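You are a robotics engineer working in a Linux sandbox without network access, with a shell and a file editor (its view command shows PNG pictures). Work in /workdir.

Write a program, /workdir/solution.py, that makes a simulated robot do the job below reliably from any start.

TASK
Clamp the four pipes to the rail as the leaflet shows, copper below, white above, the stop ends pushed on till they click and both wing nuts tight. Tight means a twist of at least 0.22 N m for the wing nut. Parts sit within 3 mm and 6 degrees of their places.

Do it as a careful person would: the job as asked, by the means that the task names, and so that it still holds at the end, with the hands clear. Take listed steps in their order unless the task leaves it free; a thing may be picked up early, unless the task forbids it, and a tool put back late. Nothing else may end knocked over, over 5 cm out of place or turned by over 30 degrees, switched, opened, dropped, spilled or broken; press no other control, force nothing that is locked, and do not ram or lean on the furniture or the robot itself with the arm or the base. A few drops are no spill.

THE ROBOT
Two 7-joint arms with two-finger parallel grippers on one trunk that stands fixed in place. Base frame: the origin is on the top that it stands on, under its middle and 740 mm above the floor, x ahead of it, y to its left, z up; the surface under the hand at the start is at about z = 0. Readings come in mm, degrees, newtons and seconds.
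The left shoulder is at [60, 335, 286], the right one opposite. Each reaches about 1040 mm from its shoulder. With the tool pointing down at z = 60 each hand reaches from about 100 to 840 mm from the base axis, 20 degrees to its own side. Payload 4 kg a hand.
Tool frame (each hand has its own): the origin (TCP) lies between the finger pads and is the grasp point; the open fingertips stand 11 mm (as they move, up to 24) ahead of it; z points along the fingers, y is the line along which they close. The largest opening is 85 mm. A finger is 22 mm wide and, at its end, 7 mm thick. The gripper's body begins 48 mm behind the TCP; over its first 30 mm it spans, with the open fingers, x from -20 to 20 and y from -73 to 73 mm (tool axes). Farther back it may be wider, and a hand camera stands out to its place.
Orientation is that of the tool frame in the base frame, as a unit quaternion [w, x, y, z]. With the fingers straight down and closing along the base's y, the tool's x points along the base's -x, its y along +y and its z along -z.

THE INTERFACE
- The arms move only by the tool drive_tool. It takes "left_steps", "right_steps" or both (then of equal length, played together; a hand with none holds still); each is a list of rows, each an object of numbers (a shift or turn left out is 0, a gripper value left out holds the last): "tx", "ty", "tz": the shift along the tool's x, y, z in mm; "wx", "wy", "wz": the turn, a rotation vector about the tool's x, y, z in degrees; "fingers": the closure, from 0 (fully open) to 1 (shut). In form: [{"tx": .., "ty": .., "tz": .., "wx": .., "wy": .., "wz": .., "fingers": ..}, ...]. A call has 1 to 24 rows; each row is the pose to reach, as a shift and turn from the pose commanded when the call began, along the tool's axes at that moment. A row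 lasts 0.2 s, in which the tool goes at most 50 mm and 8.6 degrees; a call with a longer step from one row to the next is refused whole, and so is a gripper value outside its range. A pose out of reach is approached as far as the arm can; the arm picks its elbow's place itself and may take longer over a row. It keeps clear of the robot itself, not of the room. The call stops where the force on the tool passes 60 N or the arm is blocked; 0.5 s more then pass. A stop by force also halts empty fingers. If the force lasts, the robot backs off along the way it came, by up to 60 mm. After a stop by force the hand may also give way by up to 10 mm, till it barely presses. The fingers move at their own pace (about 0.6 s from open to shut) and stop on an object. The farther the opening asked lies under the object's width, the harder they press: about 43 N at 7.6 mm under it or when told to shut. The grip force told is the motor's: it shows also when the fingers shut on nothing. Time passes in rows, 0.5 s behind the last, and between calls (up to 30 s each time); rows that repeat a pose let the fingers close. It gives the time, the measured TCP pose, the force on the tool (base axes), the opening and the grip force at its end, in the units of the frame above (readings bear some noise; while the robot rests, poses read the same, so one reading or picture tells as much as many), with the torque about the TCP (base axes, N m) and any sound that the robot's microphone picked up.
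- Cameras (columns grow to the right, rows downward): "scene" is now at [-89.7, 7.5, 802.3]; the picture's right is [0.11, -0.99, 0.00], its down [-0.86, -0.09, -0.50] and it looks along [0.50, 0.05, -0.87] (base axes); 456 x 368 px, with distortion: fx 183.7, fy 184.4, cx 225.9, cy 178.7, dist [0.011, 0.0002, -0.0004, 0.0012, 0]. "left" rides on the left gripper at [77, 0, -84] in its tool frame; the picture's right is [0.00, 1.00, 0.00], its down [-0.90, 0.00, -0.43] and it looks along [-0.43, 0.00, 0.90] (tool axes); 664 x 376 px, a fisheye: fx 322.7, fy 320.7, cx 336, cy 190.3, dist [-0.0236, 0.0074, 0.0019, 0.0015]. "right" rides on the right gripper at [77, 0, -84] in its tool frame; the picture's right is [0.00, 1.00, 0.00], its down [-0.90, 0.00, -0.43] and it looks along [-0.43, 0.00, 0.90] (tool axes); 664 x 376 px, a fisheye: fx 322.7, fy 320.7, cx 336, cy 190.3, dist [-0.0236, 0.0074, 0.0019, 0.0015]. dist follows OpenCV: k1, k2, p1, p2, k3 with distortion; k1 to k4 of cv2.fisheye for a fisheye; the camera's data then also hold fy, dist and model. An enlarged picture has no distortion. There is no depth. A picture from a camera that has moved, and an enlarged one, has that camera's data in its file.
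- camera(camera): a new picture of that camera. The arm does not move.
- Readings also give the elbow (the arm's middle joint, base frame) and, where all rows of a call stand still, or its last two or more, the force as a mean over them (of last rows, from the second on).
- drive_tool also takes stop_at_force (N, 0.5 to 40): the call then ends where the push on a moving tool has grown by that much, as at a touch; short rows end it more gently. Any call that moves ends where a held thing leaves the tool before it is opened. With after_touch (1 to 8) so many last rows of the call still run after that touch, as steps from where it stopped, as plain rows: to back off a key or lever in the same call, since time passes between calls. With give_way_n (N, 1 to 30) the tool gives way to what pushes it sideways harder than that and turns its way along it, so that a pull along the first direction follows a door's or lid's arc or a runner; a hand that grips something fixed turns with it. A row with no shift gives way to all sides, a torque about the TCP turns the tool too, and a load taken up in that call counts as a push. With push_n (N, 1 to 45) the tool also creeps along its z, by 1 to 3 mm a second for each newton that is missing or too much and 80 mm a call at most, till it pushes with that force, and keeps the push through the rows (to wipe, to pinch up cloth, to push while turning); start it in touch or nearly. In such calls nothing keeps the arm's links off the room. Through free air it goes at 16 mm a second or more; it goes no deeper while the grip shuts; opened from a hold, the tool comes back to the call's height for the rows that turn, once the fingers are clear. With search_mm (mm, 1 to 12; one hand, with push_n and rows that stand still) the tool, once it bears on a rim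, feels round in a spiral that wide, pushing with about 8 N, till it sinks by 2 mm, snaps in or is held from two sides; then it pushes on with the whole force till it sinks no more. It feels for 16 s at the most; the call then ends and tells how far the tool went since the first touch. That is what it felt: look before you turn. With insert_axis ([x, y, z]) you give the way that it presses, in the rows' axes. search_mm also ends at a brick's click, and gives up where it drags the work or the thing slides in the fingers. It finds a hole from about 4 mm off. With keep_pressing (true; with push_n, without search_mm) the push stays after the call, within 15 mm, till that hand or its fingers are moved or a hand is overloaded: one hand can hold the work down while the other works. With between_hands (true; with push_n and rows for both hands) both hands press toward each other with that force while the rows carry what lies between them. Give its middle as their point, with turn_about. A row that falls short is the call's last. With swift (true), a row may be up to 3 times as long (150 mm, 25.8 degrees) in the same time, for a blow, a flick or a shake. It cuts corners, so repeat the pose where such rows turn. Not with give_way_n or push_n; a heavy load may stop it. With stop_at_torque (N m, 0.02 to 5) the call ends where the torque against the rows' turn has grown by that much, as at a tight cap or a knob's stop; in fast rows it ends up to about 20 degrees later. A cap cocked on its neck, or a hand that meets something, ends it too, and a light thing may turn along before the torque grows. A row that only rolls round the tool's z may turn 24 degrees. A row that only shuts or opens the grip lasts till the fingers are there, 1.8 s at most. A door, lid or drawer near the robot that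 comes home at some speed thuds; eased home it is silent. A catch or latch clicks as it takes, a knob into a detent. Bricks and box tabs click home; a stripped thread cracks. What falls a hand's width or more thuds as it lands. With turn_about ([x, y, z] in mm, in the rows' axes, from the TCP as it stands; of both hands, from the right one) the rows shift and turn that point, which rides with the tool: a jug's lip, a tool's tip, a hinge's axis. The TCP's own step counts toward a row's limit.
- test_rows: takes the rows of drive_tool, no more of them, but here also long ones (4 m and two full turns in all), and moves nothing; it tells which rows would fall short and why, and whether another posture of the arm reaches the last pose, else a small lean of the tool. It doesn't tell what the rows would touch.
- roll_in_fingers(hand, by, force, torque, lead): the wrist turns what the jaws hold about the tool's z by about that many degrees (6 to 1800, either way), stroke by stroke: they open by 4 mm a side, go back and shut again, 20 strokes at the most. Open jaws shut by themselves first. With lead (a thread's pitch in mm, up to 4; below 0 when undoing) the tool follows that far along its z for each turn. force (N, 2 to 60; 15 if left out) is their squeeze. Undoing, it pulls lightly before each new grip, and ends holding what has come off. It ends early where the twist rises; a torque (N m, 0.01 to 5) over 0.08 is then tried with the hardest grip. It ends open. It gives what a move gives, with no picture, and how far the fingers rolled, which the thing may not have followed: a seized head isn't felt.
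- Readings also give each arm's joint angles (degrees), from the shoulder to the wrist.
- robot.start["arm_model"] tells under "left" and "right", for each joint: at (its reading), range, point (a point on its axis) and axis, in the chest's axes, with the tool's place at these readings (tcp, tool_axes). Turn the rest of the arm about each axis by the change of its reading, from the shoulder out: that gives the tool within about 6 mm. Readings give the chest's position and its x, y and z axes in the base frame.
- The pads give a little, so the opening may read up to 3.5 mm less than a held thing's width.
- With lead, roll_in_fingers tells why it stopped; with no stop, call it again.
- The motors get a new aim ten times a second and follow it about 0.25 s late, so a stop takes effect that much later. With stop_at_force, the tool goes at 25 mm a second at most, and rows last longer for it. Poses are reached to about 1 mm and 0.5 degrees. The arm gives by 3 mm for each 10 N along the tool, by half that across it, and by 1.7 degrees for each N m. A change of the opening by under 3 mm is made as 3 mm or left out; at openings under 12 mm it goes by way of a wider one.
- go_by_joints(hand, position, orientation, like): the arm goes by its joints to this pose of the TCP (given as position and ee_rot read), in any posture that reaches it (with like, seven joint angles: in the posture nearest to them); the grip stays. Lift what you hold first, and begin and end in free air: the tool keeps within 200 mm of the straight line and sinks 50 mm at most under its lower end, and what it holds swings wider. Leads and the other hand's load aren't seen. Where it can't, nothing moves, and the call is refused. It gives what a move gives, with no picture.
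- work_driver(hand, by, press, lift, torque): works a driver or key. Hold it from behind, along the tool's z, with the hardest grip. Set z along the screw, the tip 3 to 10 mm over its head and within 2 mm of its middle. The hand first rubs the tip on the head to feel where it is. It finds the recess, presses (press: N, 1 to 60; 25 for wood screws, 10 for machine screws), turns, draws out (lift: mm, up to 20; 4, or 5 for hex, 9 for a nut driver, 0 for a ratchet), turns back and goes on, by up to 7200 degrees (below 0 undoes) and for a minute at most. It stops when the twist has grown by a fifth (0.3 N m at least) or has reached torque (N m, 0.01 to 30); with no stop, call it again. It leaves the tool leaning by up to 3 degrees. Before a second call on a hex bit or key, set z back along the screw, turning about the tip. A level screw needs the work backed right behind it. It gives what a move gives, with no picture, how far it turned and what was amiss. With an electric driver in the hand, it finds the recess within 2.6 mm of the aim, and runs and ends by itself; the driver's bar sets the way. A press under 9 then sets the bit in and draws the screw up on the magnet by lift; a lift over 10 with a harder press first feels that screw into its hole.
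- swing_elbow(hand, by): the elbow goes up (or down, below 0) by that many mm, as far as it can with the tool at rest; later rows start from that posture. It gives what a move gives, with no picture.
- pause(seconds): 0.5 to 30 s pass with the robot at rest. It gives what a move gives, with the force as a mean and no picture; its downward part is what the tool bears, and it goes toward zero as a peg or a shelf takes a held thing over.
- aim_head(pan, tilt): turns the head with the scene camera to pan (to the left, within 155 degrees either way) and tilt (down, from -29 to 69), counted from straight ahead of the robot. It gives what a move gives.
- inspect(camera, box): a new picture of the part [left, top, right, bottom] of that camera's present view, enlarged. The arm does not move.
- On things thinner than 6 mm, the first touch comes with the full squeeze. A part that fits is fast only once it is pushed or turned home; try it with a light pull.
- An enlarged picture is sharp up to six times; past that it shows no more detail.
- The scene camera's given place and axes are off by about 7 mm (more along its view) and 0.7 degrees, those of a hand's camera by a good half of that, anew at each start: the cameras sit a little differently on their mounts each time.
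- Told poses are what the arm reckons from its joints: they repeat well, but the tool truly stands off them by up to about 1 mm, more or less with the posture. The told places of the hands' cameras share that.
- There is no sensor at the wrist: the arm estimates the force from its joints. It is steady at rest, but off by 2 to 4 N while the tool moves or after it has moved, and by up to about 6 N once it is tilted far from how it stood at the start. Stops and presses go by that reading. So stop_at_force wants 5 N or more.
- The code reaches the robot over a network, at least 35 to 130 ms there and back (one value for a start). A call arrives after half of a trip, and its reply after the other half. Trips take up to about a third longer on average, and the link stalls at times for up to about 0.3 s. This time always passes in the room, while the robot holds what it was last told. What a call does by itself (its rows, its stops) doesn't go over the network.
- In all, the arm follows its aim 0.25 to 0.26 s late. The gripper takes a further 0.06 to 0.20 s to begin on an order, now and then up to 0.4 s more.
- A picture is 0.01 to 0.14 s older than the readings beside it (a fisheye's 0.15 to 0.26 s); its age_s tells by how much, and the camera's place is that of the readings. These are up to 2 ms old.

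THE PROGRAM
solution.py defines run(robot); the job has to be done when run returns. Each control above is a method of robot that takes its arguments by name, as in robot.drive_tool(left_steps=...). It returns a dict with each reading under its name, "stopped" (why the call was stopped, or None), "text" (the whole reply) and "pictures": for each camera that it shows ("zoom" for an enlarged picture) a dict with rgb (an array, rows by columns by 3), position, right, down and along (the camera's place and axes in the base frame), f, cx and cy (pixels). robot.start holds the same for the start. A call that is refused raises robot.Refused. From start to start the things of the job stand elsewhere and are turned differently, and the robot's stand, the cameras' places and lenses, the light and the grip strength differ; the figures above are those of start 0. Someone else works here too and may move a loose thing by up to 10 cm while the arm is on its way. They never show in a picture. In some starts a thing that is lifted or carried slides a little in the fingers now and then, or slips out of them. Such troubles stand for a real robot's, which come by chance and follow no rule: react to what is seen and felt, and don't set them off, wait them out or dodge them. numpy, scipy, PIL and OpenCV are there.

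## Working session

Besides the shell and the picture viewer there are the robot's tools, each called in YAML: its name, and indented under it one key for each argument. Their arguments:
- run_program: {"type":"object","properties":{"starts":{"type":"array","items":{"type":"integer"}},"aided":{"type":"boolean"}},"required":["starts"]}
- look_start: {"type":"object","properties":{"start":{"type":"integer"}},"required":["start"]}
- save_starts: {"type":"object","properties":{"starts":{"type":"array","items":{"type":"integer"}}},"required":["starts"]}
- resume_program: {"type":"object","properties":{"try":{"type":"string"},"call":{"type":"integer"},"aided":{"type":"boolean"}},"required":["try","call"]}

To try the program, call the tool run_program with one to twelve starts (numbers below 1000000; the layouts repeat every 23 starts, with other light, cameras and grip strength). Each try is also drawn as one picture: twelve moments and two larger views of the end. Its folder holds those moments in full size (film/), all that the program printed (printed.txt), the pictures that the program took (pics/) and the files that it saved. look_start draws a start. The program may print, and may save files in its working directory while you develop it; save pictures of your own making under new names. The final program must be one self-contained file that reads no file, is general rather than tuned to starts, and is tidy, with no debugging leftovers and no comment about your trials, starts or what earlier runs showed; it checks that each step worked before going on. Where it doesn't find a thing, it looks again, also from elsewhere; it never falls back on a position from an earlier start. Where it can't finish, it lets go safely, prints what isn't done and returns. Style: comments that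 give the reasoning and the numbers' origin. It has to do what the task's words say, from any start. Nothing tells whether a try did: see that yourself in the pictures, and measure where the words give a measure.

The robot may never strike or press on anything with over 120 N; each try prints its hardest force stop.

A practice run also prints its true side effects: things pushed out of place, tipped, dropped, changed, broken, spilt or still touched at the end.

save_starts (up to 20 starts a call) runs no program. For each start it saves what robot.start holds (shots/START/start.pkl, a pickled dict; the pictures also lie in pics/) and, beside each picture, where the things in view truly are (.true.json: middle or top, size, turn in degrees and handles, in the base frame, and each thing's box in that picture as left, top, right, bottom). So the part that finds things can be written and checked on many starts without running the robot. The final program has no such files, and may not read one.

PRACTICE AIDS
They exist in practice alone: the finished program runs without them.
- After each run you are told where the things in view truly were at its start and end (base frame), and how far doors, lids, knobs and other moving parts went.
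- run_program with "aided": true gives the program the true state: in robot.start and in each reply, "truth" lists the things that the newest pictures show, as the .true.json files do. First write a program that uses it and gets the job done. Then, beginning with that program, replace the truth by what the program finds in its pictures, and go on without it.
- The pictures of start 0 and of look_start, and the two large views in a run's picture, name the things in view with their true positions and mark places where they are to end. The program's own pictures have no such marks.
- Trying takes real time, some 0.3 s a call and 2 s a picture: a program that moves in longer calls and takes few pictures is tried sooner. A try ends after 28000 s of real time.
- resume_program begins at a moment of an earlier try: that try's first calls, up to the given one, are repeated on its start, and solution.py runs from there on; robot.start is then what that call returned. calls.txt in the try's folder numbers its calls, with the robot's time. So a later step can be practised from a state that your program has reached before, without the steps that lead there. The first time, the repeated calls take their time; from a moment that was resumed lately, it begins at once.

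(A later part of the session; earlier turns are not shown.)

View /workdir/runs/049_start182/film.png

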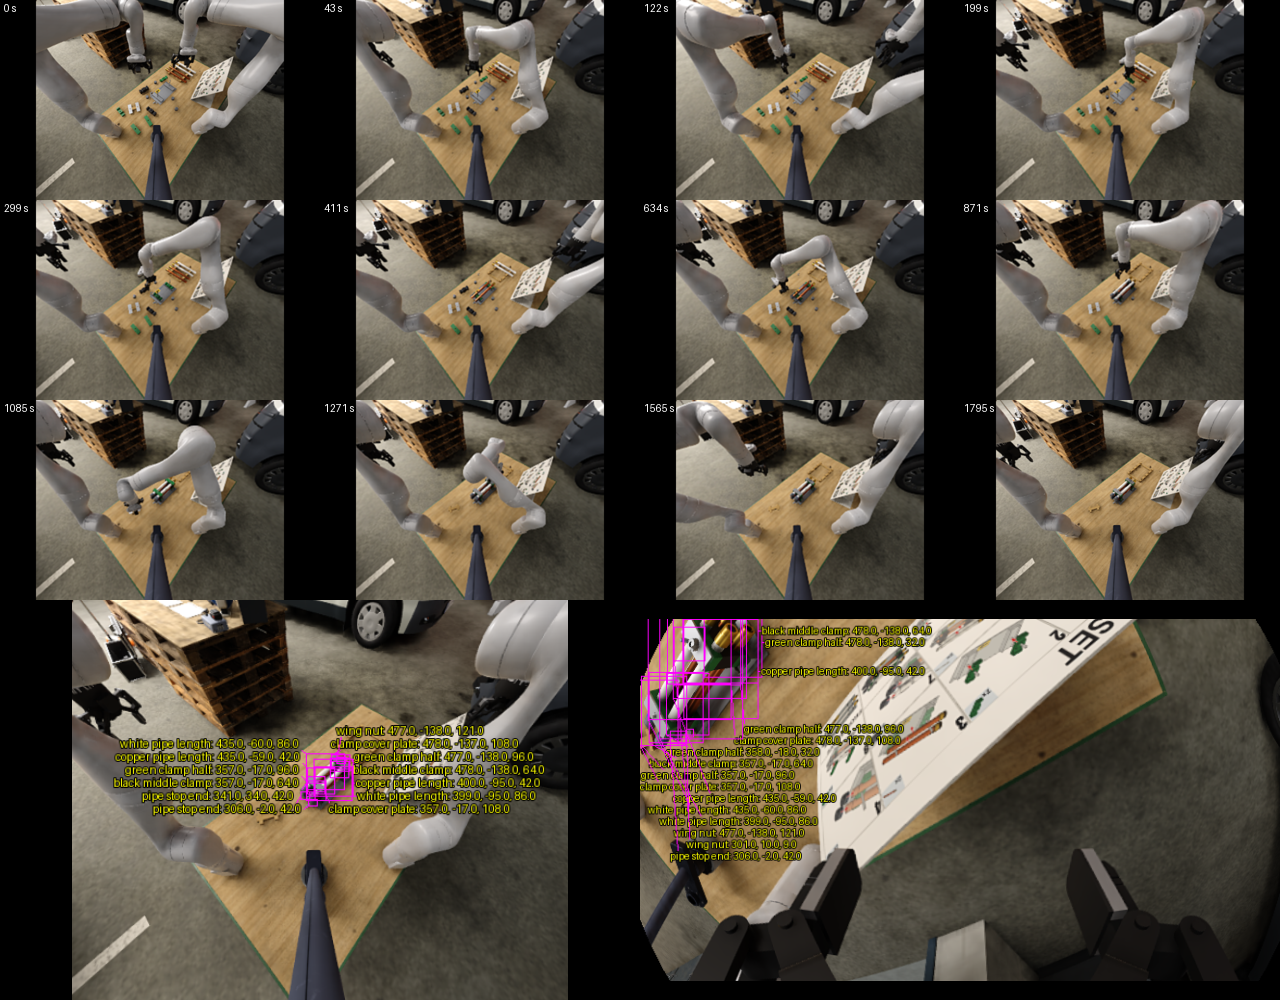

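```bash
cd /workdir && ls && wc -l src/*
```

```text
__pycache__
arm_sim.py
build.sh
c0.npy
cal0R.pkl
dbg.sh
dev.py
e1.py
ed1.py
ed2.py
ed3.py
ev.py
ev0.txt
ev1.txt
ev_0.pkl
ev_1.pkl
exp.py
explib.py
fault.py
final.py
joined.py
leaf.png
leaf0.py
leaf1.py
leaf2.py
leaf3.py
leaf4.py
leaf_ev.py
leaf_fit.py
leaf_fit2.py
leaf_tri.py
leafmaps.pkl
lee_ev.py
m.png
mk.sh
mont.py
near_ev.py
nutend.py
nutfit.py
nutg.png
nutg.py
nutstat.py
o.png
p0.txt
p1.txt
pics
plan_ev.py
revtest.py
rs.py
runs
scan.py
shots
show.sh
small_ev.py
small_sum.py
solution.py
src
src_034
src_038
src_039
src_040
src_043
src_048
st.py
start0
stray_dev.py
sub.py
survey_ev.py
t.py
t1.py
t135.py
t2.py
t3.py
t31.py
t4.py
t_lee.py
truthlib.py
x_dbg.py
x_fault.py
x_log.py
x_nut.py
x_nut2.py
x_res.py
x_survey.py
   109 src/a_head.py
   295 src/b_models.py
   176 src/c_vision.py
   193 src/d_maps.py
   111 src/d_stray.py
   349 src/e_arms.py
   126 src/f_table.py
   224 src/g_plans.py
   169 src/h_job.py
   559 src/i_steps.py
  2311 total
```

```bash
cd /workdir && cat runs/049_start182/printed.txt; echo ------; cat runs/049_start185/printed.txt; ls runs/049_start182 runs/049_start182/pics | head -80
```

```text
Giving up: no wing nut is in sight and within reach. Not fitted: wing nut.
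------
Setback: the wing nut slipped out of the left hand.
Setback: the wing nut slipped out of the left hand.
Giving up: no wing nut is in sight and within reach. Not fitted: wing nut.
runs/049_start182:
calls.txt
film
film.png
pics
printed.txt
solution.py

runs/049_start182/pics:
000_left.json
000_left.png
000_right.json
000_right.png
000_scene.json
000_scene.png
007_left.json
007_left.png
010_left.json
010_left.png
014_left.json
014_left.png
020_right.json
020_right.png
023_right.json
023_right.png
027_right.json
027_right.png
032_zoom.json
032_zoom.png
036_zoom.json
036_zoom.png
039_zoom.json
039_zoom.png
043_zoom.json
043_zoom.png
051_zoom.json
051_zoom.png
054_zoom.json
054_zoom.png
058_zoom.json
058_zoom.png
063_zoom.json
063_zoom.png
067_left.json
067_left.png
071_left.json
071_left.png
075_left.json
075_left.png
078_left.json
078_left.png
082_left.json
082_left.png
088_right.json
088_right.png
091_right.json
091_right.png
094_right.json
094_right.png
099_right.json
099_right.png
103_zoom.json
103_zoom.png
113_zoom.json
113_zoom.png
122_zoom.json
122_zoom.png
126_zoom.json
126_zoom.png
136_zoom.json
136_zoom.png
145_zoom.json
145_zoom.png
148_zoom.json
148_zoom.png
158_zoom.json
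158_zoom.png
166_zoom.json
166_zoom.png
178_zoom.json
```

```bash
cd /workdir && cat src/a_head.py src/d_maps.py src/d_stray.py
```

```text
"""Clamp four pipes to the rail, in the ten steps of the leaflet.

Each hand camera is first calibrated on the rail. Loose parts are found by colour and
outline, and measured by fitting the edges of their models to enlarged pictures. A part
that lies the wrong way up is turned in quarter turns on the table before it is fitted.
Every step is checked by touch, sound or sight, and tried again if it went wrong.

Units are mm, degrees and newtons. A pose is a 4 x 4 matrix in the base frame.
"""
import contextlib
import copy
import functools
import itertools
from collections import namedtuple

import cv2
import numpy as np
from scipy.ndimage import gaussian_filter
from scipy.optimize import least_squares
from scipy.spatial.transform import Rotation


class Setback(Exception):
    """A step went wrong in a way that another try may mend."""


class OutOfReach(Setback):
    """An arm has no way to a pose; it hasn't moved."""


class Hopeless(Exception):
    """A step can't be done."""


# ---------------------------------------------------------------------------- geometry

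X, Y, Z = np.eye(3)


def pose(position=(0, 0, 0), turn=(0, 0, 0)):
    """A pose from a position and either a rotation vector or a rotation matrix."""
    result = np.eye(4)
    result[:3, 3] = position
    result[:3, :3] = turn if np.ndim(turn) == 2 else Rotation.from_rotvec(turn, degrees=True).as_matrix()
    return result


def shift(x=0.0, y=0.0, z=0.0):
    return pose((x, y, z))


def spin(axis, angle):
    return pose(turn=axis * float(angle))


def inverse(frame):
    return pose(-frame[:3, :3].T @ frame[:3, 3], frame[:3, :3].T)


def apply(frame, points):
    return np.asarray(points, float) @ frame[:3, :3].T + frame[:3, 3]


def twist(frame):
    """The six numbers of a pose: its shift and its rotation vector."""
    return np.r_[frame[:3, 3], Rotation.from_matrix(frame[:3, :3]).as_rotvec(degrees=True)]


def untwist(numbers):
    return pose(numbers[:3], numbers[3:])


def blend(start, end, share):
    """The pose that lies the given share of the way from one pose to another."""
    return start @ untwist(share * twist(inverse(start) @ end))


def level(frame):
    """The pose with the same origin and heading whose z points straight up."""
    return pose(frame[:3, 3], Z * (heading(frame[:3, 0]) if abs(frame[2, 0]) < 0.7 else heading(frame[:3, 1])))


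def gap(first, second):
    """The distance and the angle between two poses."""
    numbers = twist(inverse(first) @ second)
    return np.linalg.norm(numbers[:3]), np.linalg.norm(numbers[3:])


def heading(vector):
    return np.degrees(np.arctan2(vector[1], vector[0]))


def wrap(angle, period=360):
    return (angle + period / 2) % period - period / 2


def unit(vectors):
    return vectors / np.maximum(np.linalg.norm(vectors, axis=-1, keepdims=True), 1e-9)


def grid(*axes):
    """Every combination of the values given for each axis, one a row."""
    return np.stack(np.meshgrid(*axes, indexing="ij"), -1).reshape(-1, len(axes)).astype(float)


def span(limit, step):
    return np.arange(-limit, limit + step / 2, step)


# ------------------------------------------------------------- finding things on the table

CELL = 1.5                                  # mm; about a pixel of a survey picture
MAP_CORNER = np.array([-300.0, -700.0])     # the map covers all that the hands can reach
GROUND = grid(np.arange(-700, 700, CELL), np.arange(-300, 1000, CELL), [0])[:, [1, 0, 2]].reshape(934, -1, 3)


def to_cells(points):
    return (np.asarray(points)[..., :2] - MAP_CORNER) / CELL


def disc(radius):
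    return cv2.getStructuringElement(cv2.MORPH_ELLIPSE, (2 * round(radius / CELL) + 1,) * 2)


def largest_outline(mask):
    outlines = cv2.findContours(mask.astype(np.uint8), cv2.RETR_EXTERNAL, cv2.CHAIN_APPROX_SIMPLE)[0]
    return cv2.convexHull(max(outlines, key=cv2.contourArea)) if outlines else None


def halo(points, margin, count=48):
    """Points spread evenly along a loop that runs round the given ones at a margin."""
    angles = np.linspace(0, 2 * np.pi, 25)
    ways = np.c_[np.cos(angles), np.sin(angles)]
    loop = points[(points @ ways.T).argmax(0)] + margin * ways
    lengths = np.r_[0, np.cumsum(np.linalg.norm(np.diff(loop, axis=0), axis=1))]
    stations = np.linspace(0, lengths[-1], count, endpoint=False)
    return np.c_[np.interp(stations, lengths, loop[:, 0]), np.interp(stations, lengths, loop[:, 1])]


def sort_colours(picture, pixels):
    """For each colour, which of an array of places in the picture show it."""
    logs = np.log(picture.blurred(0.6) + 8)
    shades = np.dstack([logs.mean(2), -np.diff(logs, axis=2)])
    # The wood's own colour takes out the cast of the light and the camera. Against it, grey lies
    # at -0.19 in log red over green and at -0.38 in log green over blue.
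    woody = cv2.inRange(shades, (4.2, 0.1, 0.25), (6, 0.45, 0.8)) > 0
    wood = np.median(shades[woody], axis=0) if woody.any() else np.float32([4.9, 0.21, 0.39])
    light, red, warm = sample(shades - wood, pixels).transpose(2, 0, 1)
    green = (red < -0.25) & (red - warm / 2 < -0.18)
    grey = (0.19 * red + 0.38 * warm < -0.09) & ~green
    drab = grey | (light < -1.6) & ~green   # grey or black
    return {"wood": (np.abs(red) < 0.12) & (warm > -0.15) & (warm < 0.25) & (light > -0.9), "green": green,
            "drab": drab, "dark": drab & (light < -0.2), "grey": grey & (light > -1.3), "light": grey & (light > -0.45),
            "copper": red > 0.25, "yellow": (warm > 0.3) & (np.abs(red) < 0.25)}


class View:
    """A wide picture, laid flat on the table's plane and sorted into colours."""

    def __init__(self, picture, screens):
        self.picture, self.eye = picture, picture.eye
        pixels = picture.project(GROUND)
        # The fisheye's rim is dark, and flatter than 53 degrees things hide each other.
        self.open = (picture.shows(pixels) & (np.linalg.norm(pixels - picture.centre, axis=2) < 330)
                     & (np.linalg.norm(GROUND[..., :2] - self.eye[:2], axis=2) < 1.3 * self.eye[2])).astype(np.uint8)
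        for body in screens:
            self.cover(body)
        self.colours = sort_colours(picture, pixels)

    def flat(self, points):
        """The cells in front of which the camera sees these points."""
        heights = self.eye[2] - points[:, 2:]
        return to_cells(self.eye[:2] + (points[:, :2] - self.eye[:2]) * self.eye[2] / heights)

    def cover(self, body, margin=4):
        """Leave out what a known body hides."""
        for skin in body.model.skins:
            points = apply(body.pose, skin)
            points = points[points[:, 2] < self.eye[2] - 25]
            if len(points):
                outline = cv2.convexHull(self.flat(points).round().astype(np.int32))
                cv2.fillConvexPoly(self.open, outline, 0)
                cv2.polylines(self.open, [outline], True, 0, round(2 * margin / CELL))

    def share(self, *colours):
        return (np.any([self.colours[colour] for colour in colours], axis=0) & (self.open > 0)).astype(np.float32)

    def filled(self, body, share):
        """The mean of a share over a body's outline."""
        return sample(share, self.flat(apply(body.pose, body.model.core))[None]).mean()

    def seeds(self, colour, region):
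        """The middles of the colour's blobs: where it is denser than round about."""
        share = self.share(colour) * region
        density = cv2.GaussianBlur(share, (0, 0), 9 / CELL) - 0.5 * cv2.blur(share, (round(90 / CELL),) * 2)
        peaks = density == cv2.dilate(density, np.ones((round(32 / CELL),) * 2, np.uint8))
        return np.argwhere((density > 0.2) & peaks)[:, ::-1] * CELL + MAP_CORNER

    def match(self, kind, rest, seed, share, yellow):
        """The pose near a seed in which a thing's outline is best filled with its colour, and free of
        it outside; and the difference of the two shares, as a score. A rough search leads a fine one."""
        marked = kind.yellow is not None
        anchor = kind.yellow.mean(0) if marked else np.zeros(3)
        rest = shift(*-apply(rest, anchor)[:2]) @ rest
        spot = seed + (self.eye[:2] - seed) * apply(rest, anchor)[2] / self.eye[2]
        reach = 10 if marked else 0.6 * kind.model.radius
        step = min(30, np.degrees(12 / np.linalg.norm(apply(rest, kind.model.points)[:, :2], axis=1).max()))
        yaws = np.arange(0, 360 if marked else 180, step)
        for shifts in (grid(*[span(reach, reach / 4)] * 2), grid(*[span(reach / 4, reach / 12)] * 2)):
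            def mean(image, cells):
                return sample(image, cells + shifts[:, None] / CELL).mean(1)

            scores = []
            for yaw in yaws:
                place = pose([*spot, 0], Z * yaw) @ rest
                scores.append(mean(share, self.flat(apply(place, kind.model.core)))
                              - mean(share, halo(self.flat(apply(place, kind.model.points)), 4 / CELL)))
                if marked:
                    scores[-1] *= np.minimum(2 * mean(yellow, self.flat(apply(place, (kind.yellow + anchor) / 2))), 1)
            best = np.unravel_index(np.argmax(scores), np.shape(scores))
            spot, yaw = spot + shifts[best[1]], yaws[best[0]]
            yaws = yaw + span(step / 2, step / 4)
        return np.max(scores), pose([*spot, 0], Z * yaw) @ rest

    def find(self, kinds, top, least=0.42):
        """The things of these kinds on the table's top, best first; a sure one hides its place from the later ones.
        The small kinds look alike, so for that one of them has to be beyond doubt."""
        matches, found, region = [], [], cv2.dilate(top, np.ones((25, 25), np.uint8))
        for kind in kinds:
            # The floor beyond the top may have the same colour, so that counts for less there.
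            shares = self.share(*kind.colours) * np.float32(0.6 + 0.4 * top), self.share("yellow")
            for seed in self.seeds(kind.colours[-1], region):
                rests = [self.match(kind, kind.rests[0], seed, *shares)]
                if least / 2 < rests[0][0]:
                    rests += [self.match(kind, rest, seed, *shares) for rest in kind.rests[1:]]
                best = max(score for score, _ in rests)
                if best > least:
                    matches.append((best, kind, [place for score, place in rests if score > 0.75 * best]))
        for score, kind, guesses in sorted(matches, key=lambda match: -match[0]):
            if self.filled(Body(kind.model, guesses[0]), self.share(*kind.colours)) > 0.5:
                # From afar, heights are hard to tell, so the likeliest one stands if it fits at all.
                fit = best_fit(self.picture, kind, [guess for guess in guesses if abs(guess - guesses[0])[2, 3] < 0.5])
                if fit.support < 0.55:
                    fit = best_fit(self.picture, kind, guesses)
                found.append(Part(kind, fit.pose, score * fit.support, guesses))
                if found[-1].trust > (CERTAIN if kind in SMALL else SURE):
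                    self.cover(found[-1].body)
        return found


POSSIBLE, SURE, CERTAIN = 0.22, 0.45, 0.6   # of a part's trust


class Part:
    """A thing on the table; `trust` says from 0 to 1 how well it has been recognised, and
    `guesses` are other ways in which it may lie. A stray part has fallen, and may lie anyhow."""

    def __init__(self, kind, place, trust=1.0, guesses=(), stray=False):
        self.kind, self.pose, self.trust, self.guesses, self.stray = kind, place, trust, list(guesses), stray

    @property
    def body(self):
        return Body(self.kind.model, self.pose)

    @property
    def core(self):
        return apply(self.pose, self.kind.model.core)

    @property
    def rank(self):
        """Which of two finds in one place is to stand. A stretch of a pipe may pass for a smaller part."""
        return self.trust * (1.4 if self.kind.model is PIPE_MODEL else 1)

    def overlaps(self, other):
        """Whether, seen from above, a third of either part lies on the other."""
        near = np.linalg.norm((self.core[:, None] - other.core)[..., :2], axis=2) < 6
        return max(near.any(0).mean(), near.any(1).mean()) > 1 / 3


def best_fit(picture, kind, guesses, screens=(), reach=4):
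    """The best fit of a thing that rests on something level. An outline hardly tells its ends apart,
    nor a small thing's sides, so the guesses are also tried turned round."""
    turn, fits = min(np.degrees(reach / kind.model.radius), 16), []
    yaws = range(0, 360, 90) if kind in SMALL else (0,) if kind.yellow is not None else (0, 180)
    for guess, yaw in itertools.product(guesses, yaws):
        place = pose(guess[:3, 3], spin(Z, yaw)[:3, :3] @ guess[:3, :3])
        # A nut on its side may roll by 20 degrees, till a wing meets the table.
        rolls = np.degrees(np.arcsin(place[2, 0])) + span(20, 20) if kind is NUT and abs(place[2, 2]) < 0.5 else [0]
        trials = grid(span(reach, 1.3), span(reach, 1.3), [0], [0], rolls, span(turn, turn / 2))
        # A percent of error in its distance would put a pipe's ends out of the fit's tolerance. So it
        # may float a little, and is afterward brought back to its height along the line of sight.
        floating = 1 if kind.model is PIPE_MODEL else FIXED
        fit = Fit(picture, kind.model, place, level(place),
                  [reach, reach, floating, FIXED, np.ptp(rolls) / 2 + FIXED, 2 * turn], screens, trials)
        sight = fit.pose[:3, 3] - picture.eye
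        fit.pose = shift(*-sight * fit.change[2] / sight[2]) @ fit.pose
        fit.merit -= 10 * max(abs(fit.change[2]) - 4, 0)
        fits.append(fit)
    # The first guess is the likeliest, and another has to beat it clearly.
    return max(fits, key=lambda fit: fit.merit + (0.06 * len(fit.points) if fit in fits[:len(yaws)] else 0))


# ---------------------------------------------------------- finding a part that has fallen

GREYS = {"drab", "dark", "grey", "light"}
FALL = 170.0    # a part stays this near to where it left the hand


class Sighting:
    """A picture's evidence for a part of some kind: 1 where it shows the part's colour, -1 where it
    doesn't, and less where the floor or known things account for that colour, or may hide the part.
    `top` is the map of the table's top; `things` are pairs of a body and its colour, from the lowest up."""

    def __init__(self, picture, kind, top, things):
        self.picture, self.screens = picture, [body for body, _ in things]
        height, width = picture.rgb.shape[:2]
        pixels = grid(range(height), range(width))[:, ::-1].reshape(height, width, 2)
        colours = sort_colours(picture, pixels)
        rays = np.dstack([(pixels - picture.centre) / picture.focal, np.ones((height, width))])
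        rays = rays @ picture.frame[:3, :3].T
        alike = 1 - sample(top, to_cells(picture.eye + rays * picture.eye[2] / np.maximum(-rays[..., 2:], 0.01)))
        covered = np.zeros_like(alike)
        for (model, place), colour in things:
            for corners in model.corners:
                points = apply(place, corners)
                points[:, 2] = np.minimum(points[:, 2], picture.eye[2] - 40)
                outline = cv2.convexHull(np.clip(picture.project(points), -5000, 5000).round().astype(np.int32))
                cv2.fillConvexPoly(covered, outline, 1)
                cv2.fillConvexPoly(alike, outline, int(colour == kind.colours[0] or {colour, kind.colours[0]} <= GREYS))
        alike = cv2.dilate(alike, np.ones((7, 7), np.uint8))
        matches = np.any([colours[colour] for colour in kind.colours], axis=0)
        image = np.where(matches, 1 - 0.9 * alike, 0.5 * covered - 1).astype(np.float32)
        self.image = cv2.GaussianBlur(np.pad(image[1:-1, 1:-1], 1), (0, 0), 1.5)

    def fit(self, model, place, reach):
        """A fit in all six ways; with a reach, the place is first searched for that far."""
        turn = min(np.degrees(reach / model.radius), 14)
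        trials = grid(*[span(reach, reach / 3)] * 2, [0], *[span(turn, turn)] * 2, span(turn, turn / 2))
        return Fit(self.picture, model, place, pose(place[:3, 3], self.picture.frame[:3, :3]),
                   [reach, reach, 1.5 * reach, 2 * turn, 2 * turn, turn], self.screens, trials if reach > 2 else None)


def evidence(sightings, points):
    return np.mean([sample(sighting.image, sighting.picture.project(points)) for sighting in sightings], axis=0)


def stray_seeds(sightings, centre, count=3):
    """The places in space on which the pictures agree best."""
    points = grid(span(FALL, 5), span(FALL, 5), np.arange(2, 135, 5)) + centre * (1, 1, 0)
    side = len(span(FALL, 5))
    volume = np.maximum(evidence(sightings, points.reshape(side ** 2, -1, 3)), 0) ** 2
    density, seeds = gaussian_filter(volume.reshape(side, side, -1), 1.8).ravel(), []
    while len(seeds) < count and density.max() > 0.02:
        seeds.append(points[density.argmax()])
        density[np.linalg.norm(points - seeds[-1], axis=1) < 45] = 0
    return seeds


def stray_guesses(sightings, model, seed, count=12):
    """Poses near a seed that put the model's core on the evidence, and a shell round it off it.
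    The best of many random poses are each improved by random steps of falling size."""
    random = np.random.default_rng(0)
    shell = np.vstack(model.skins)[random.integers(sum(map(len, model.skins)), size=len(model.core))]
    shell += 5 * unit(shell - model.core[np.linalg.norm(shell[:, None] - model.core, axis=2).argmin(1)])

    def merit(turns, places):
        core, around = (points @ turns.as_matrix().swapaxes(1, 2) + places[:, None] for points in (model.core, shell))
        return (evidence(sightings, core) - np.maximum(evidence(sightings, around), 0) / 2 - (core[..., 2] < 0)).mean(1)

    levers = np.linalg.norm(np.ptp(model.points, axis=0) * (1 - np.eye(3)), axis=1) / 2
    turns, places = Rotation.random(12000, random), seed + random.normal(0, 4 + model.radius / 5, (12000, 3))
    best = np.argsort(-merit(turns, places))[:80]
    turns, places = turns[best], places[best]
    for size in (12, 9, 7, 5, 4, 3, 2, 1.5):
        parents, steps = np.repeat(np.arange(80), 40), random.normal(0, size / 2, (80 * 40, 6))
        steps[::40] = 0
        turns = turns[parents] * Rotation.from_rotvec(steps[:, 3:] / levers)
        places = places[parents] + steps[:, :3]
        merits = merit(turns, places)
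        best = merits.reshape(80, 40).argmax(1) + 40 * np.arange(80)
        turns, places, merits = turns[best], places[best], merits[best]
    return [pose(places[i], turns[i].as_matrix()) for i in np.argsort(-merits)[:count]]


def agree(fits, place):
    """The one pose that best suits the edges that were found in several pictures."""
    def misfit(change):
        return np.concatenate([change / 10] + [fit.misfit(place @ untwist(change)) for fit in fits if fit.support])

    return place @ untwist(least_squares(misfit, np.zeros(6), loss="cauchy", f_scale=2, max_nfev=15).x)


def find_stray(kind, sightings, centre):
    """A part that may lie anyhow and on anything, or None."""
    found = []
    for seed in stray_seeds(sightings, centre):
        guesses = stray_guesses(sightings, kind.model, seed)
        if kind is STOP_END:    # its outline hardly tells which way it points
            guesses += [pose(guesses[0][:3, 3], turn) for turn in (Y * 90, Y * -90, *np.outer(range(0, 360, 30), Z))]
        for place in guesses:
            for reach in (5, 2):
                place = agree([sighting.fit(kind.model, place, reach) for sighting in sightings], place)
            support = np.mean([sighting.fit(kind.model, place, 0.2).support for sighting in sightings])
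            found.append((support, evidence(sightings, apply(place, kind.model.core)[None]).mean(), place))
    log("stray", kind.name, sorted([(round(a, 2), round(b, 2)) for a, b, _ in found])[::-1][:5])
    support, colour, place = max(found, key=lambda entry: entry[0] + entry[1] / 2, default=(0, 0, None))
    if support < 0.6 or colour < 0.1:
        return None
    # The height is good to about 4 mm, so what is that near to the table lies on it.
    bottom = apply(place, kind.model.points)[:, 2].min()
    return Part(kind, shift(z=-bottom * (bottom < 4)) @ place, stray=True)
```

```bash
cd /workdir && cat src/f_table.py src/h_job.py
```

```text
# ------------------------------------------------------------------ what is on the table

# The robot's own mast (foot, plate and pole) and the columns of its arms, measured in the hands' pictures.
ROBOT_BODIES = [Body(Model([post(51, 0, 80), block(-116, 66, -25, 25, 78, 104), post(18, 104, 118, shift(-88)),
                            post(17, 0, 700, pose((-5, 0, 100), Y * -11))]), FLAT),
                *(Body(Model([post(50, 0, 200), post(58, 200, 350)]), shift(60, y)) for y in (-332, 332))]
# The wood that a pipe or a cover starts on, in that part's frame.
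RACK = Model([block(-92, 92, -48, 48, -25, -15), block(-92, -68, -48, 48, -25, -5), block(68, 92, -48, 48, -25, -5)])
BATTEN = Model([block(-14, 14, -35, 35, -16, -2)])
# The leaflet, an A3 sheet at 61 degrees, with the strut behind it and 15 mm to spare at either side.
LEAFLET = Model([block(-3, 302, -225, 225, -160, 0)])
# What the pipes, the stop ends and the fingers round them pass through or hide, in the rail's frame.
WORKSPACE = Model([block(-146, 180, -64, 64, 0, 120)])
NEEDED = {GREEN: 4, BLACK: 2, COVER: 2, COPPER: 2, WHITE: 2, STOP_END: 4, NUT: 2}


class Table:
    """All that has been seen of the table and the things on it."""

    def __init__(self):
        self.bare = np.zeros(GROUND.shape[:2], bool)    # where wood has been seen
        self.top = np.zeros(GROUND.shape[:2], np.uint8)
        self.rail, self.leaflet, self.stands = None, [], []
        self.loose, self.fitted = [], []                # the poses of fitted parts are in the rail's frame

    def assembly(self, rail=None, without=None):
        rail = self.rail if rail is None else rail
        return [] if rail is None else [Body(RAIL.model, rail)] + [
            Body(part.kind.model, rail @ part.pose) for part in self.fitted if part is not without]

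    def bodies(self, without=None, trust=0):
        return (ROBOT_BODIES + self.leaflet + self.stands + self.assembly()
                + [part.body for part in self.loose if part is not without and part.trust > trust])

    def things(self):
        """The bodies that aren't wooden, each with its colour, from the lowest up."""
        parts = [(part.body, part.kind.colours[0]) for part in self.loose if part.trust > CERTAIN]
        return (parts + list(zip(self.assembly(), ["grey"] + [part.kind.colours[0] for part in self.fitted]))
                + [(body, "grey") for body in ROBOT_BODIES + self.leaflet])

    @property
    def workspace(self):
        return Body(WORKSPACE, self.rail)

    @property
    def finished(self):
        """The assembly as it will be in the end."""
        return [Body(kind.model, self.rail @ goal) for kind, goal in STEPS]

    def missing(self, kinds):
        parts = self.fitted + [part for part in self.loose if part.trust > SURE]
        return [kind for kind in kinds if sum(part.kind is kind for part in parts) < NEEDED[kind]]

    def map(self, view):
        """Add the wood that a view shows. The top is the outline round the largest stretch of it."""
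        self.bare |= cv2.morphologyEx(view.share("wood"), cv2.MORPH_OPEN, disc(4)) > 0
        outline = largest_outline(self.bare)
        if outline is not None:
            self.top = cv2.fillConvexPoly(np.zeros_like(self.top), outline, 1)

    def find_leaflet(self):
        """The leaflet's foot is a line with wood before it and past its ends, and none to be seen behind it,
        where the sheet leans back. A rough search for that pattern leads a fine one."""
        bare, hidden = np.float32(self.bare), np.float32(self.top & ~self.bare)
        cv2.circle(hidden, to_cells(self.rail[:3, 3]).astype(int).tolist(), round(160 / CELL), 0, -1)
        spots, yaws = GROUND[::12, ::12, :2].reshape(-1, 2), np.arange(0, 360, 5)
        for play in (14, 3):
            pattern = [(bare, grid([-play, -play - 12], span(200, 25))),
                       (bare / 2, grid([10, 25], [-220 - play, -210 - play, 210 + play, 220 + play])),
                       (2 * hidden, grid([play, 30, 70], np.linspace(play - 210, 210 - play, 17)))]
            scores = [sum(sample(image, to_cells(spots[:, None] + points @ spin(Z, yaw)[:2, :2].T)).mean(1)
                          for image, points in pattern) / 3.5 for yaw in yaws]
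            best = np.unravel_index(np.argmax(scores), np.shape(scores))
            foot = pose([*spots[best[1]], 0], Z * yaws[best[0]])
            spots, yaws = spots[best[1]] + grid(span(40, 2), span(40, 2)), yaws[best[0]] + span(6, 0.5)
        log("leaflet", np.max(scores), twist(foot))
        if np.max(scores) > 0.75:
            self.leaflet[:] = [Body(LEAFLET, foot @ spin(Y, -61))]

    def note(self, view):
        """Bring the list of loose parts up to date with a view."""
        for body in self.leaflet + self.assembly():
            view.cover(body)
        wood = view.share("wood")
        self.loose = [part for part in self.loose if view.filled(part.body, wood) < 0.6]
        for part in self.loose:
            if part.trust > CERTAIN and view.filled(part.body, wood) < 0.2:
                view.cover(part.body)
        # Large things first, since a corner of one may pass for a small one.
        for kinds in ([COPPER, WHITE], [GREEN], [BLACK, COVER], [STOP_END, NUT]):
            for part in view.find(kinds, self.top):
                self.add(part)

    def holds(self, part):
        return sample(self.top, to_cells(part.core)[None]).mean() > 0.7

    def add(self, part):
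        """Take a find into the list, unless it is off the top or a better one is in its place."""
        if part.trust < POSSIBLE or not self.holds(part):
            return
        rivals = [other for other in self.loose if part.overlaps(other)]
        if all(part.rank > other.rank for other in rivals):
            self.loose = [other for other in self.loose if other not in rivals] + [part]
            stand = {COPPER: RACK, WHITE: RACK, COVER: BATTEN}.get(part.kind)
            if stand and part.trust > SURE and not self.fitted:
                self.stands = [body for body in self.stands if gap(body.pose, part.pose)[0] > 20]
                self.stands.append(Body(stand, level(part.pose) @ shift(z=part.kind.rests[0][2, 3] - part.pose[2, 3])))

    def free_spots(self, origin):
        """A few places to set a part down, with their costs: roomy, well inside the top, handy for
        both arms and not far from where the part comes from."""
        spots = grid(np.arange(160, 660, 35), np.arange(-280, 300, 35))
        spots = spots[sample(cv2.erode(self.top, disc(55)), to_cells(spots)[None])[0] > 0]
        rings = [circle_samples(radius, 5, 15)[:, :3] for radius in (10, 30, 50, 70, 90)]
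        bodies, costs = self.bodies() + [self.workspace], []
        for spot in spots:
            crowding = next((len(rings) - count for count, ring in enumerate(rings)
                             if clearance(ring + [*spot, 0], bodies) < 12), 0)
            costs.append(crowding + np.linalg.norm(spot - (380, 30)) / 200 + np.linalg.norm(spot - origin) / 400)
        chosen = []
        for index in np.argsort(costs):
            if len(chosen) < 4 and all(np.linalg.norm(spots[index] - spot) > 70 for _, spot in chosen):
                chosen.append((costs[index], spots[index]))
        return chosen


# ----------------------------------------------------------------------------- the job

# Places to look from, for the left hand (x, y, z, yaw, pitch); the right hand mirrors them.
FIRST_LOOKS = [(560, 170, 340, 180, -15), (330, 230, 360, 180, -15), (210, 130, 360, 90, -15)]
MORE_LOOKS = [[(250, 300, 260, 180, 10), (300, 0, 260, 135, -10), (480, 60, 260, 90, -15), (650, 250, 260, 90, -15),
               (680, 400, 260, 90, -15)],
              [(100, 130, 280, -130, 20), (-80, 130, 260, -90, 20)]]
PARK = (400, 560, 380)                          # beside the work and over the leaflet
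MOST_SEARCHES = 12                              # of up to three minutes each
PASSAGE = [(320, 170), (110, 115), (-110, 115)]  # between an arm's column and the mast


class Job:
    """The two arms, and what is known of the table."""

    def __init__(self, robot):
        readings = dict(robot.start)
        self.robot, self.table = robot, Table()
        self.arms = [Arm(robot, readings, side, self.table.leaflet) for side in ("left", "right")]
        self.planner = Planner(self.table, self.arms)
        self.handled = None     # the kind of part that a hand last went for
        self.mishaps = {}       # for each kind, where a part of it last went astray
        self.searches = 0       # how often a part has been searched for
        self.fast = False       # whether the present step's part has clicked or been tightened, if it has to

    def other(self, arm):
        return self.arms[arm is self.arms[0]]

    # ---- moving about

    def route(self, arm, goal, then, opening):
        """A path that keeps the hand and its load clear of the room, and that the arm can follow
        on to the poses `then`. Paths may rise, go by the passage, and turn the wrist either way."""
        start = arm.aim
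        passage = np.array(PASSAGE) * (1, arm.sign)
        detours = [passage[:0]] + [passage[i:j][::way] for i in range(3) for j in range(i + 1, 4)
                                   for way in ((1, -1) if j > i + 1 else (1,))]
        turns = wrap(yaw_and_pitch(goal)[0] - yaw_and_pitch(start)[0]) + np.array([-360, 0, 360])
        onward = [blend(first, second, share) for first, second in zip([goal, *then], then) for share in (0.5, 1)]
        # An arm that is nearly stretched can only rise if it draws in.
        inward = unit((arm.chain.shoulder - start[:3, 3])[:2]) / 2 * (abs(arm.read("joint angles")[3]) < 35)
        paths, costs, rehearsals = [], [], []
        for height, detour, turn in itertools.product((0, 165, 210, 280, 380), detours, turns):
            ends = np.maximum([start[2, 3], goal[2, 3]], height)
            rises = ends - (start[2, 3], goal[2, 3])
            if abs(turn) > 440 or (height and rises.sum() < 10):
                continue
            corners = np.vstack([start[:2, 3] + rises[0] * inward, detour, goal[:2, 3]])
            corners = np.c_[corners, np.linspace(*ends, len(corners))]
            length = np.linalg.norm(np.diff(corners, axis=0), axis=1).sum()
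            path = sweep(start, goal, corners, turn, min(int(max(length / 47, abs(turn) / 24)) + 2, 19))
            # A pose is repeated at a corner, which the lagging arm would cut.
            paths.append(path[:1] * 2 * bool(rises[0]) + path[1:-1] + path[-1:] * 2 * bool(rises[1]) + [goal])
            costs.append((length + 2 * rises.sum()) / 200 + abs(turn) / 150)
            path = sweep(start, goal, corners, turn, 20)
            rehearsals.append([(start + path[0]) / 2] + path + [blend(path[-1], goal, 0.5), goal] + onward)
        strains = arm.chain.rehearse(arm.read("joint angles"), np.array(rehearsals))[0]
        costs += strains.max(1) / 2 + strains[:, -1]
        points = Body(hand_model(opening), FLAT).points
        if arm.load:
            points = np.vstack([points, arm.load.body.points])
        bodies = self.table.bodies() + [Body(hand_model(WIDE_OPEN), self.other(arm).pose)]
        margin = min(18, *[clearance(apply(tool, points), bodies) - 2 for tool in (start, goal)])
        leeway = min(0, arm.chain.leeway(*arm.chain.elbow(start)) - 2)
        clear = (paths[index] for index in np.argsort(costs) if all(
            clearance(apply(tool, points), bodies) > margin and arm.chain.leeway(*arm.chain.elbow(tool)) > leeway
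            for first, second in zip([start] + paths[index], paths[index]) for tool in creep(first, second, 25)[1:]))
        for path in itertools.islice(clear, 5):
            if arm.reaches(path + list(then)):
                return path
        raise OutOfReach(f"the {arm.side} arm has no way to {goal[:3, 3].round()}")

    def travel(self, arm, goal, then=(), alone=True, opening=WIDE_OPEN):
        """Go to a pose through free air, with the other arm out of the way; an empty hand opens."""
        if alone:
            self.park(self.other(arm))
        # Right beside the other arm's column, the robot allows hardly any move but one away from it.
        away = (arm.aim[:3, 3] - self.other(arm).chain.shoulder) * (1, 1, 0)
        if np.linalg.norm(away) < 185 and gap(arm.aim, goal)[0] > 70:
            arm.drive([shift(*35 * unit(away)) @ arm.aim])
        arm.lift_elbow(25)
        path, opening = self.route(arm, goal, then, arm.opening if arm.load else opening), None if arm.load else opening
        log("  leeway", arm.side, arm.chain.rehearse(arm.read("joint angles"), np.array([path + list(then)]))[1].min())
        if arm.chain.rehearse(arm.read("joint angles"), np.array([path + list(then)]))[1].min() > 35:
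            return arm.move(path, opening)
        # The elbow is kept right up where the upper arm has to pass over the leaflet's top.
        for first in range(0, len(path), 3):
            arm.lift_elbow(6)
            arm.move(path[first:first + 3], opening)
        arm.lift_elbow(6)

    def go_to_any(self, arm, goals):
        """Go to the handiest of some poses that the arm can get to."""
        for goal in sorted(goals, key=lambda tool: arm.chain.cost(tool) + gap(arm.aim, tool)[1] / 200)[:4]:
            with contextlib.suppress(Setback):
                return self.travel(arm, goal)
        raise OutOfReach(f"the {arm.side} arm has no way to {goals[0][:3, 3].round()}")

    def park(self, arm):
        """Go aside, with the hand turned about as it is now, but away from the last joint's ends."""
        place = np.array(PARK) * (1, arm.sign, 1)
        if np.linalg.norm(arm.aim[:3, 3] - place) > 20:
            roll = np.clip(-arm.sign * arm.read("joint angles")[6], -100, 100)
            self.travel(arm, tool_pose(place, arm.bearing(place) + 180 + roll), alone=False)

    # ---- looking

    def tour(self, looks):
        """Yield an arm with a wide picture from each of the places that it can get to."""
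        for arm in sorted(self.arms, key=lambda arm: abs(arm.aim[1, 3])):
            for x, y, z, yaw, pitch in looks:
                with contextlib.suppress(Setback):
                    self.travel(arm, tool_pose((x, arm.sign * y, z), arm.sign * yaw, pitch))
                    yield arm, arm.look()

    def view(self, picture, fingers):
        view = View(picture, ROBOT_BODIES + [fingers])
        self.table.map(view)
        return view

    def survey(self):
        """Find the rail, calibrate both cameras on it, and then find the leaflet and the parts."""
        shots, rails = [], []
        for looks in (FIRST_LOOKS, MORE_LOOKS[0]):
            for arm, picture in self.tour(looks):
                shots.append((arm, picture, arm.fingers))
                rails += self.view(picture, arm.fingers).find([RAIL], self.table.top)
            rail = max(rails, key=lambda part: part.trust, default=None)
            if rail and rail.trust > POSSIBLE:
                break
        else:
            raise Hopeless("the rail wasn't found")
        self.table.rail = rail.pose
        self.table.find_leaflet()
        for arm in sorted(self.arms, key=lambda arm: abs(arm.aim[1, 3])):
            self.calibrate(arm)
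        self.table.bare[:] = False
        views = [self.view(picture.corrected(arm.correction), fingers) for arm, picture, fingers in shots]
        self.table.find_leaflet()
        for view in views:
            self.table.note(view)
        self.search(MORE_LOOKS, NEEDED)

    def search(self, tours, kinds):
        """Look from more places for as long as parts of these kinds are missing."""
        for looks in tours:
            if self.table.missing(kinds):
                for arm, picture in self.tour(looks):
                    self.table.note(self.view(picture, arm.fingers))
                    if not self.table.missing(kinds):
                        return

    def calibrate(self, arm):
        """Views from four sides tell the camera's offset, which turns with the hand, from the rail's place."""
        bearing, fits = arm.bearing(self.table.rail[:3, 3]), []
        for roll, pitch, distance, aside in ((50, -15, 300, -100), (135, 10, 290, 100), (225, -25, 310, -100),
                                             (310, 0, 290, 100), (180, -10, 350, 0), (90, -10, 350, 0)):
            if len(fits) < 4:
                with contextlib.suppress(Setback):
                    self.travel(arm, arm.lookout(self.table.rail[:3, 3], bearing + roll, pitch, distance, aside))
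                    picture = arm.look_at(Body(RAIL.model, self.table.rail), 25)
                    fit = Fit(picture, RAIL.model, self.table.rail, self.table.rail, [9, 9, 7, 1, 1, 2], [arm.fingers],
                              grid(span(18, 1.5), span(18, 1.5), span(9, 4.5), [0], [0], span(1.5, 0.75)))
                    fits += [fit] if fit.support > 0.55 else []
        if len(fits) < 3:
            raise Hopeless(f"the {arm.side} camera doesn't see the rail well enough")
        arm.correction, arm.rail = calibrate(fits, self.table.rail)
        self.table.rail = arm.rail
```

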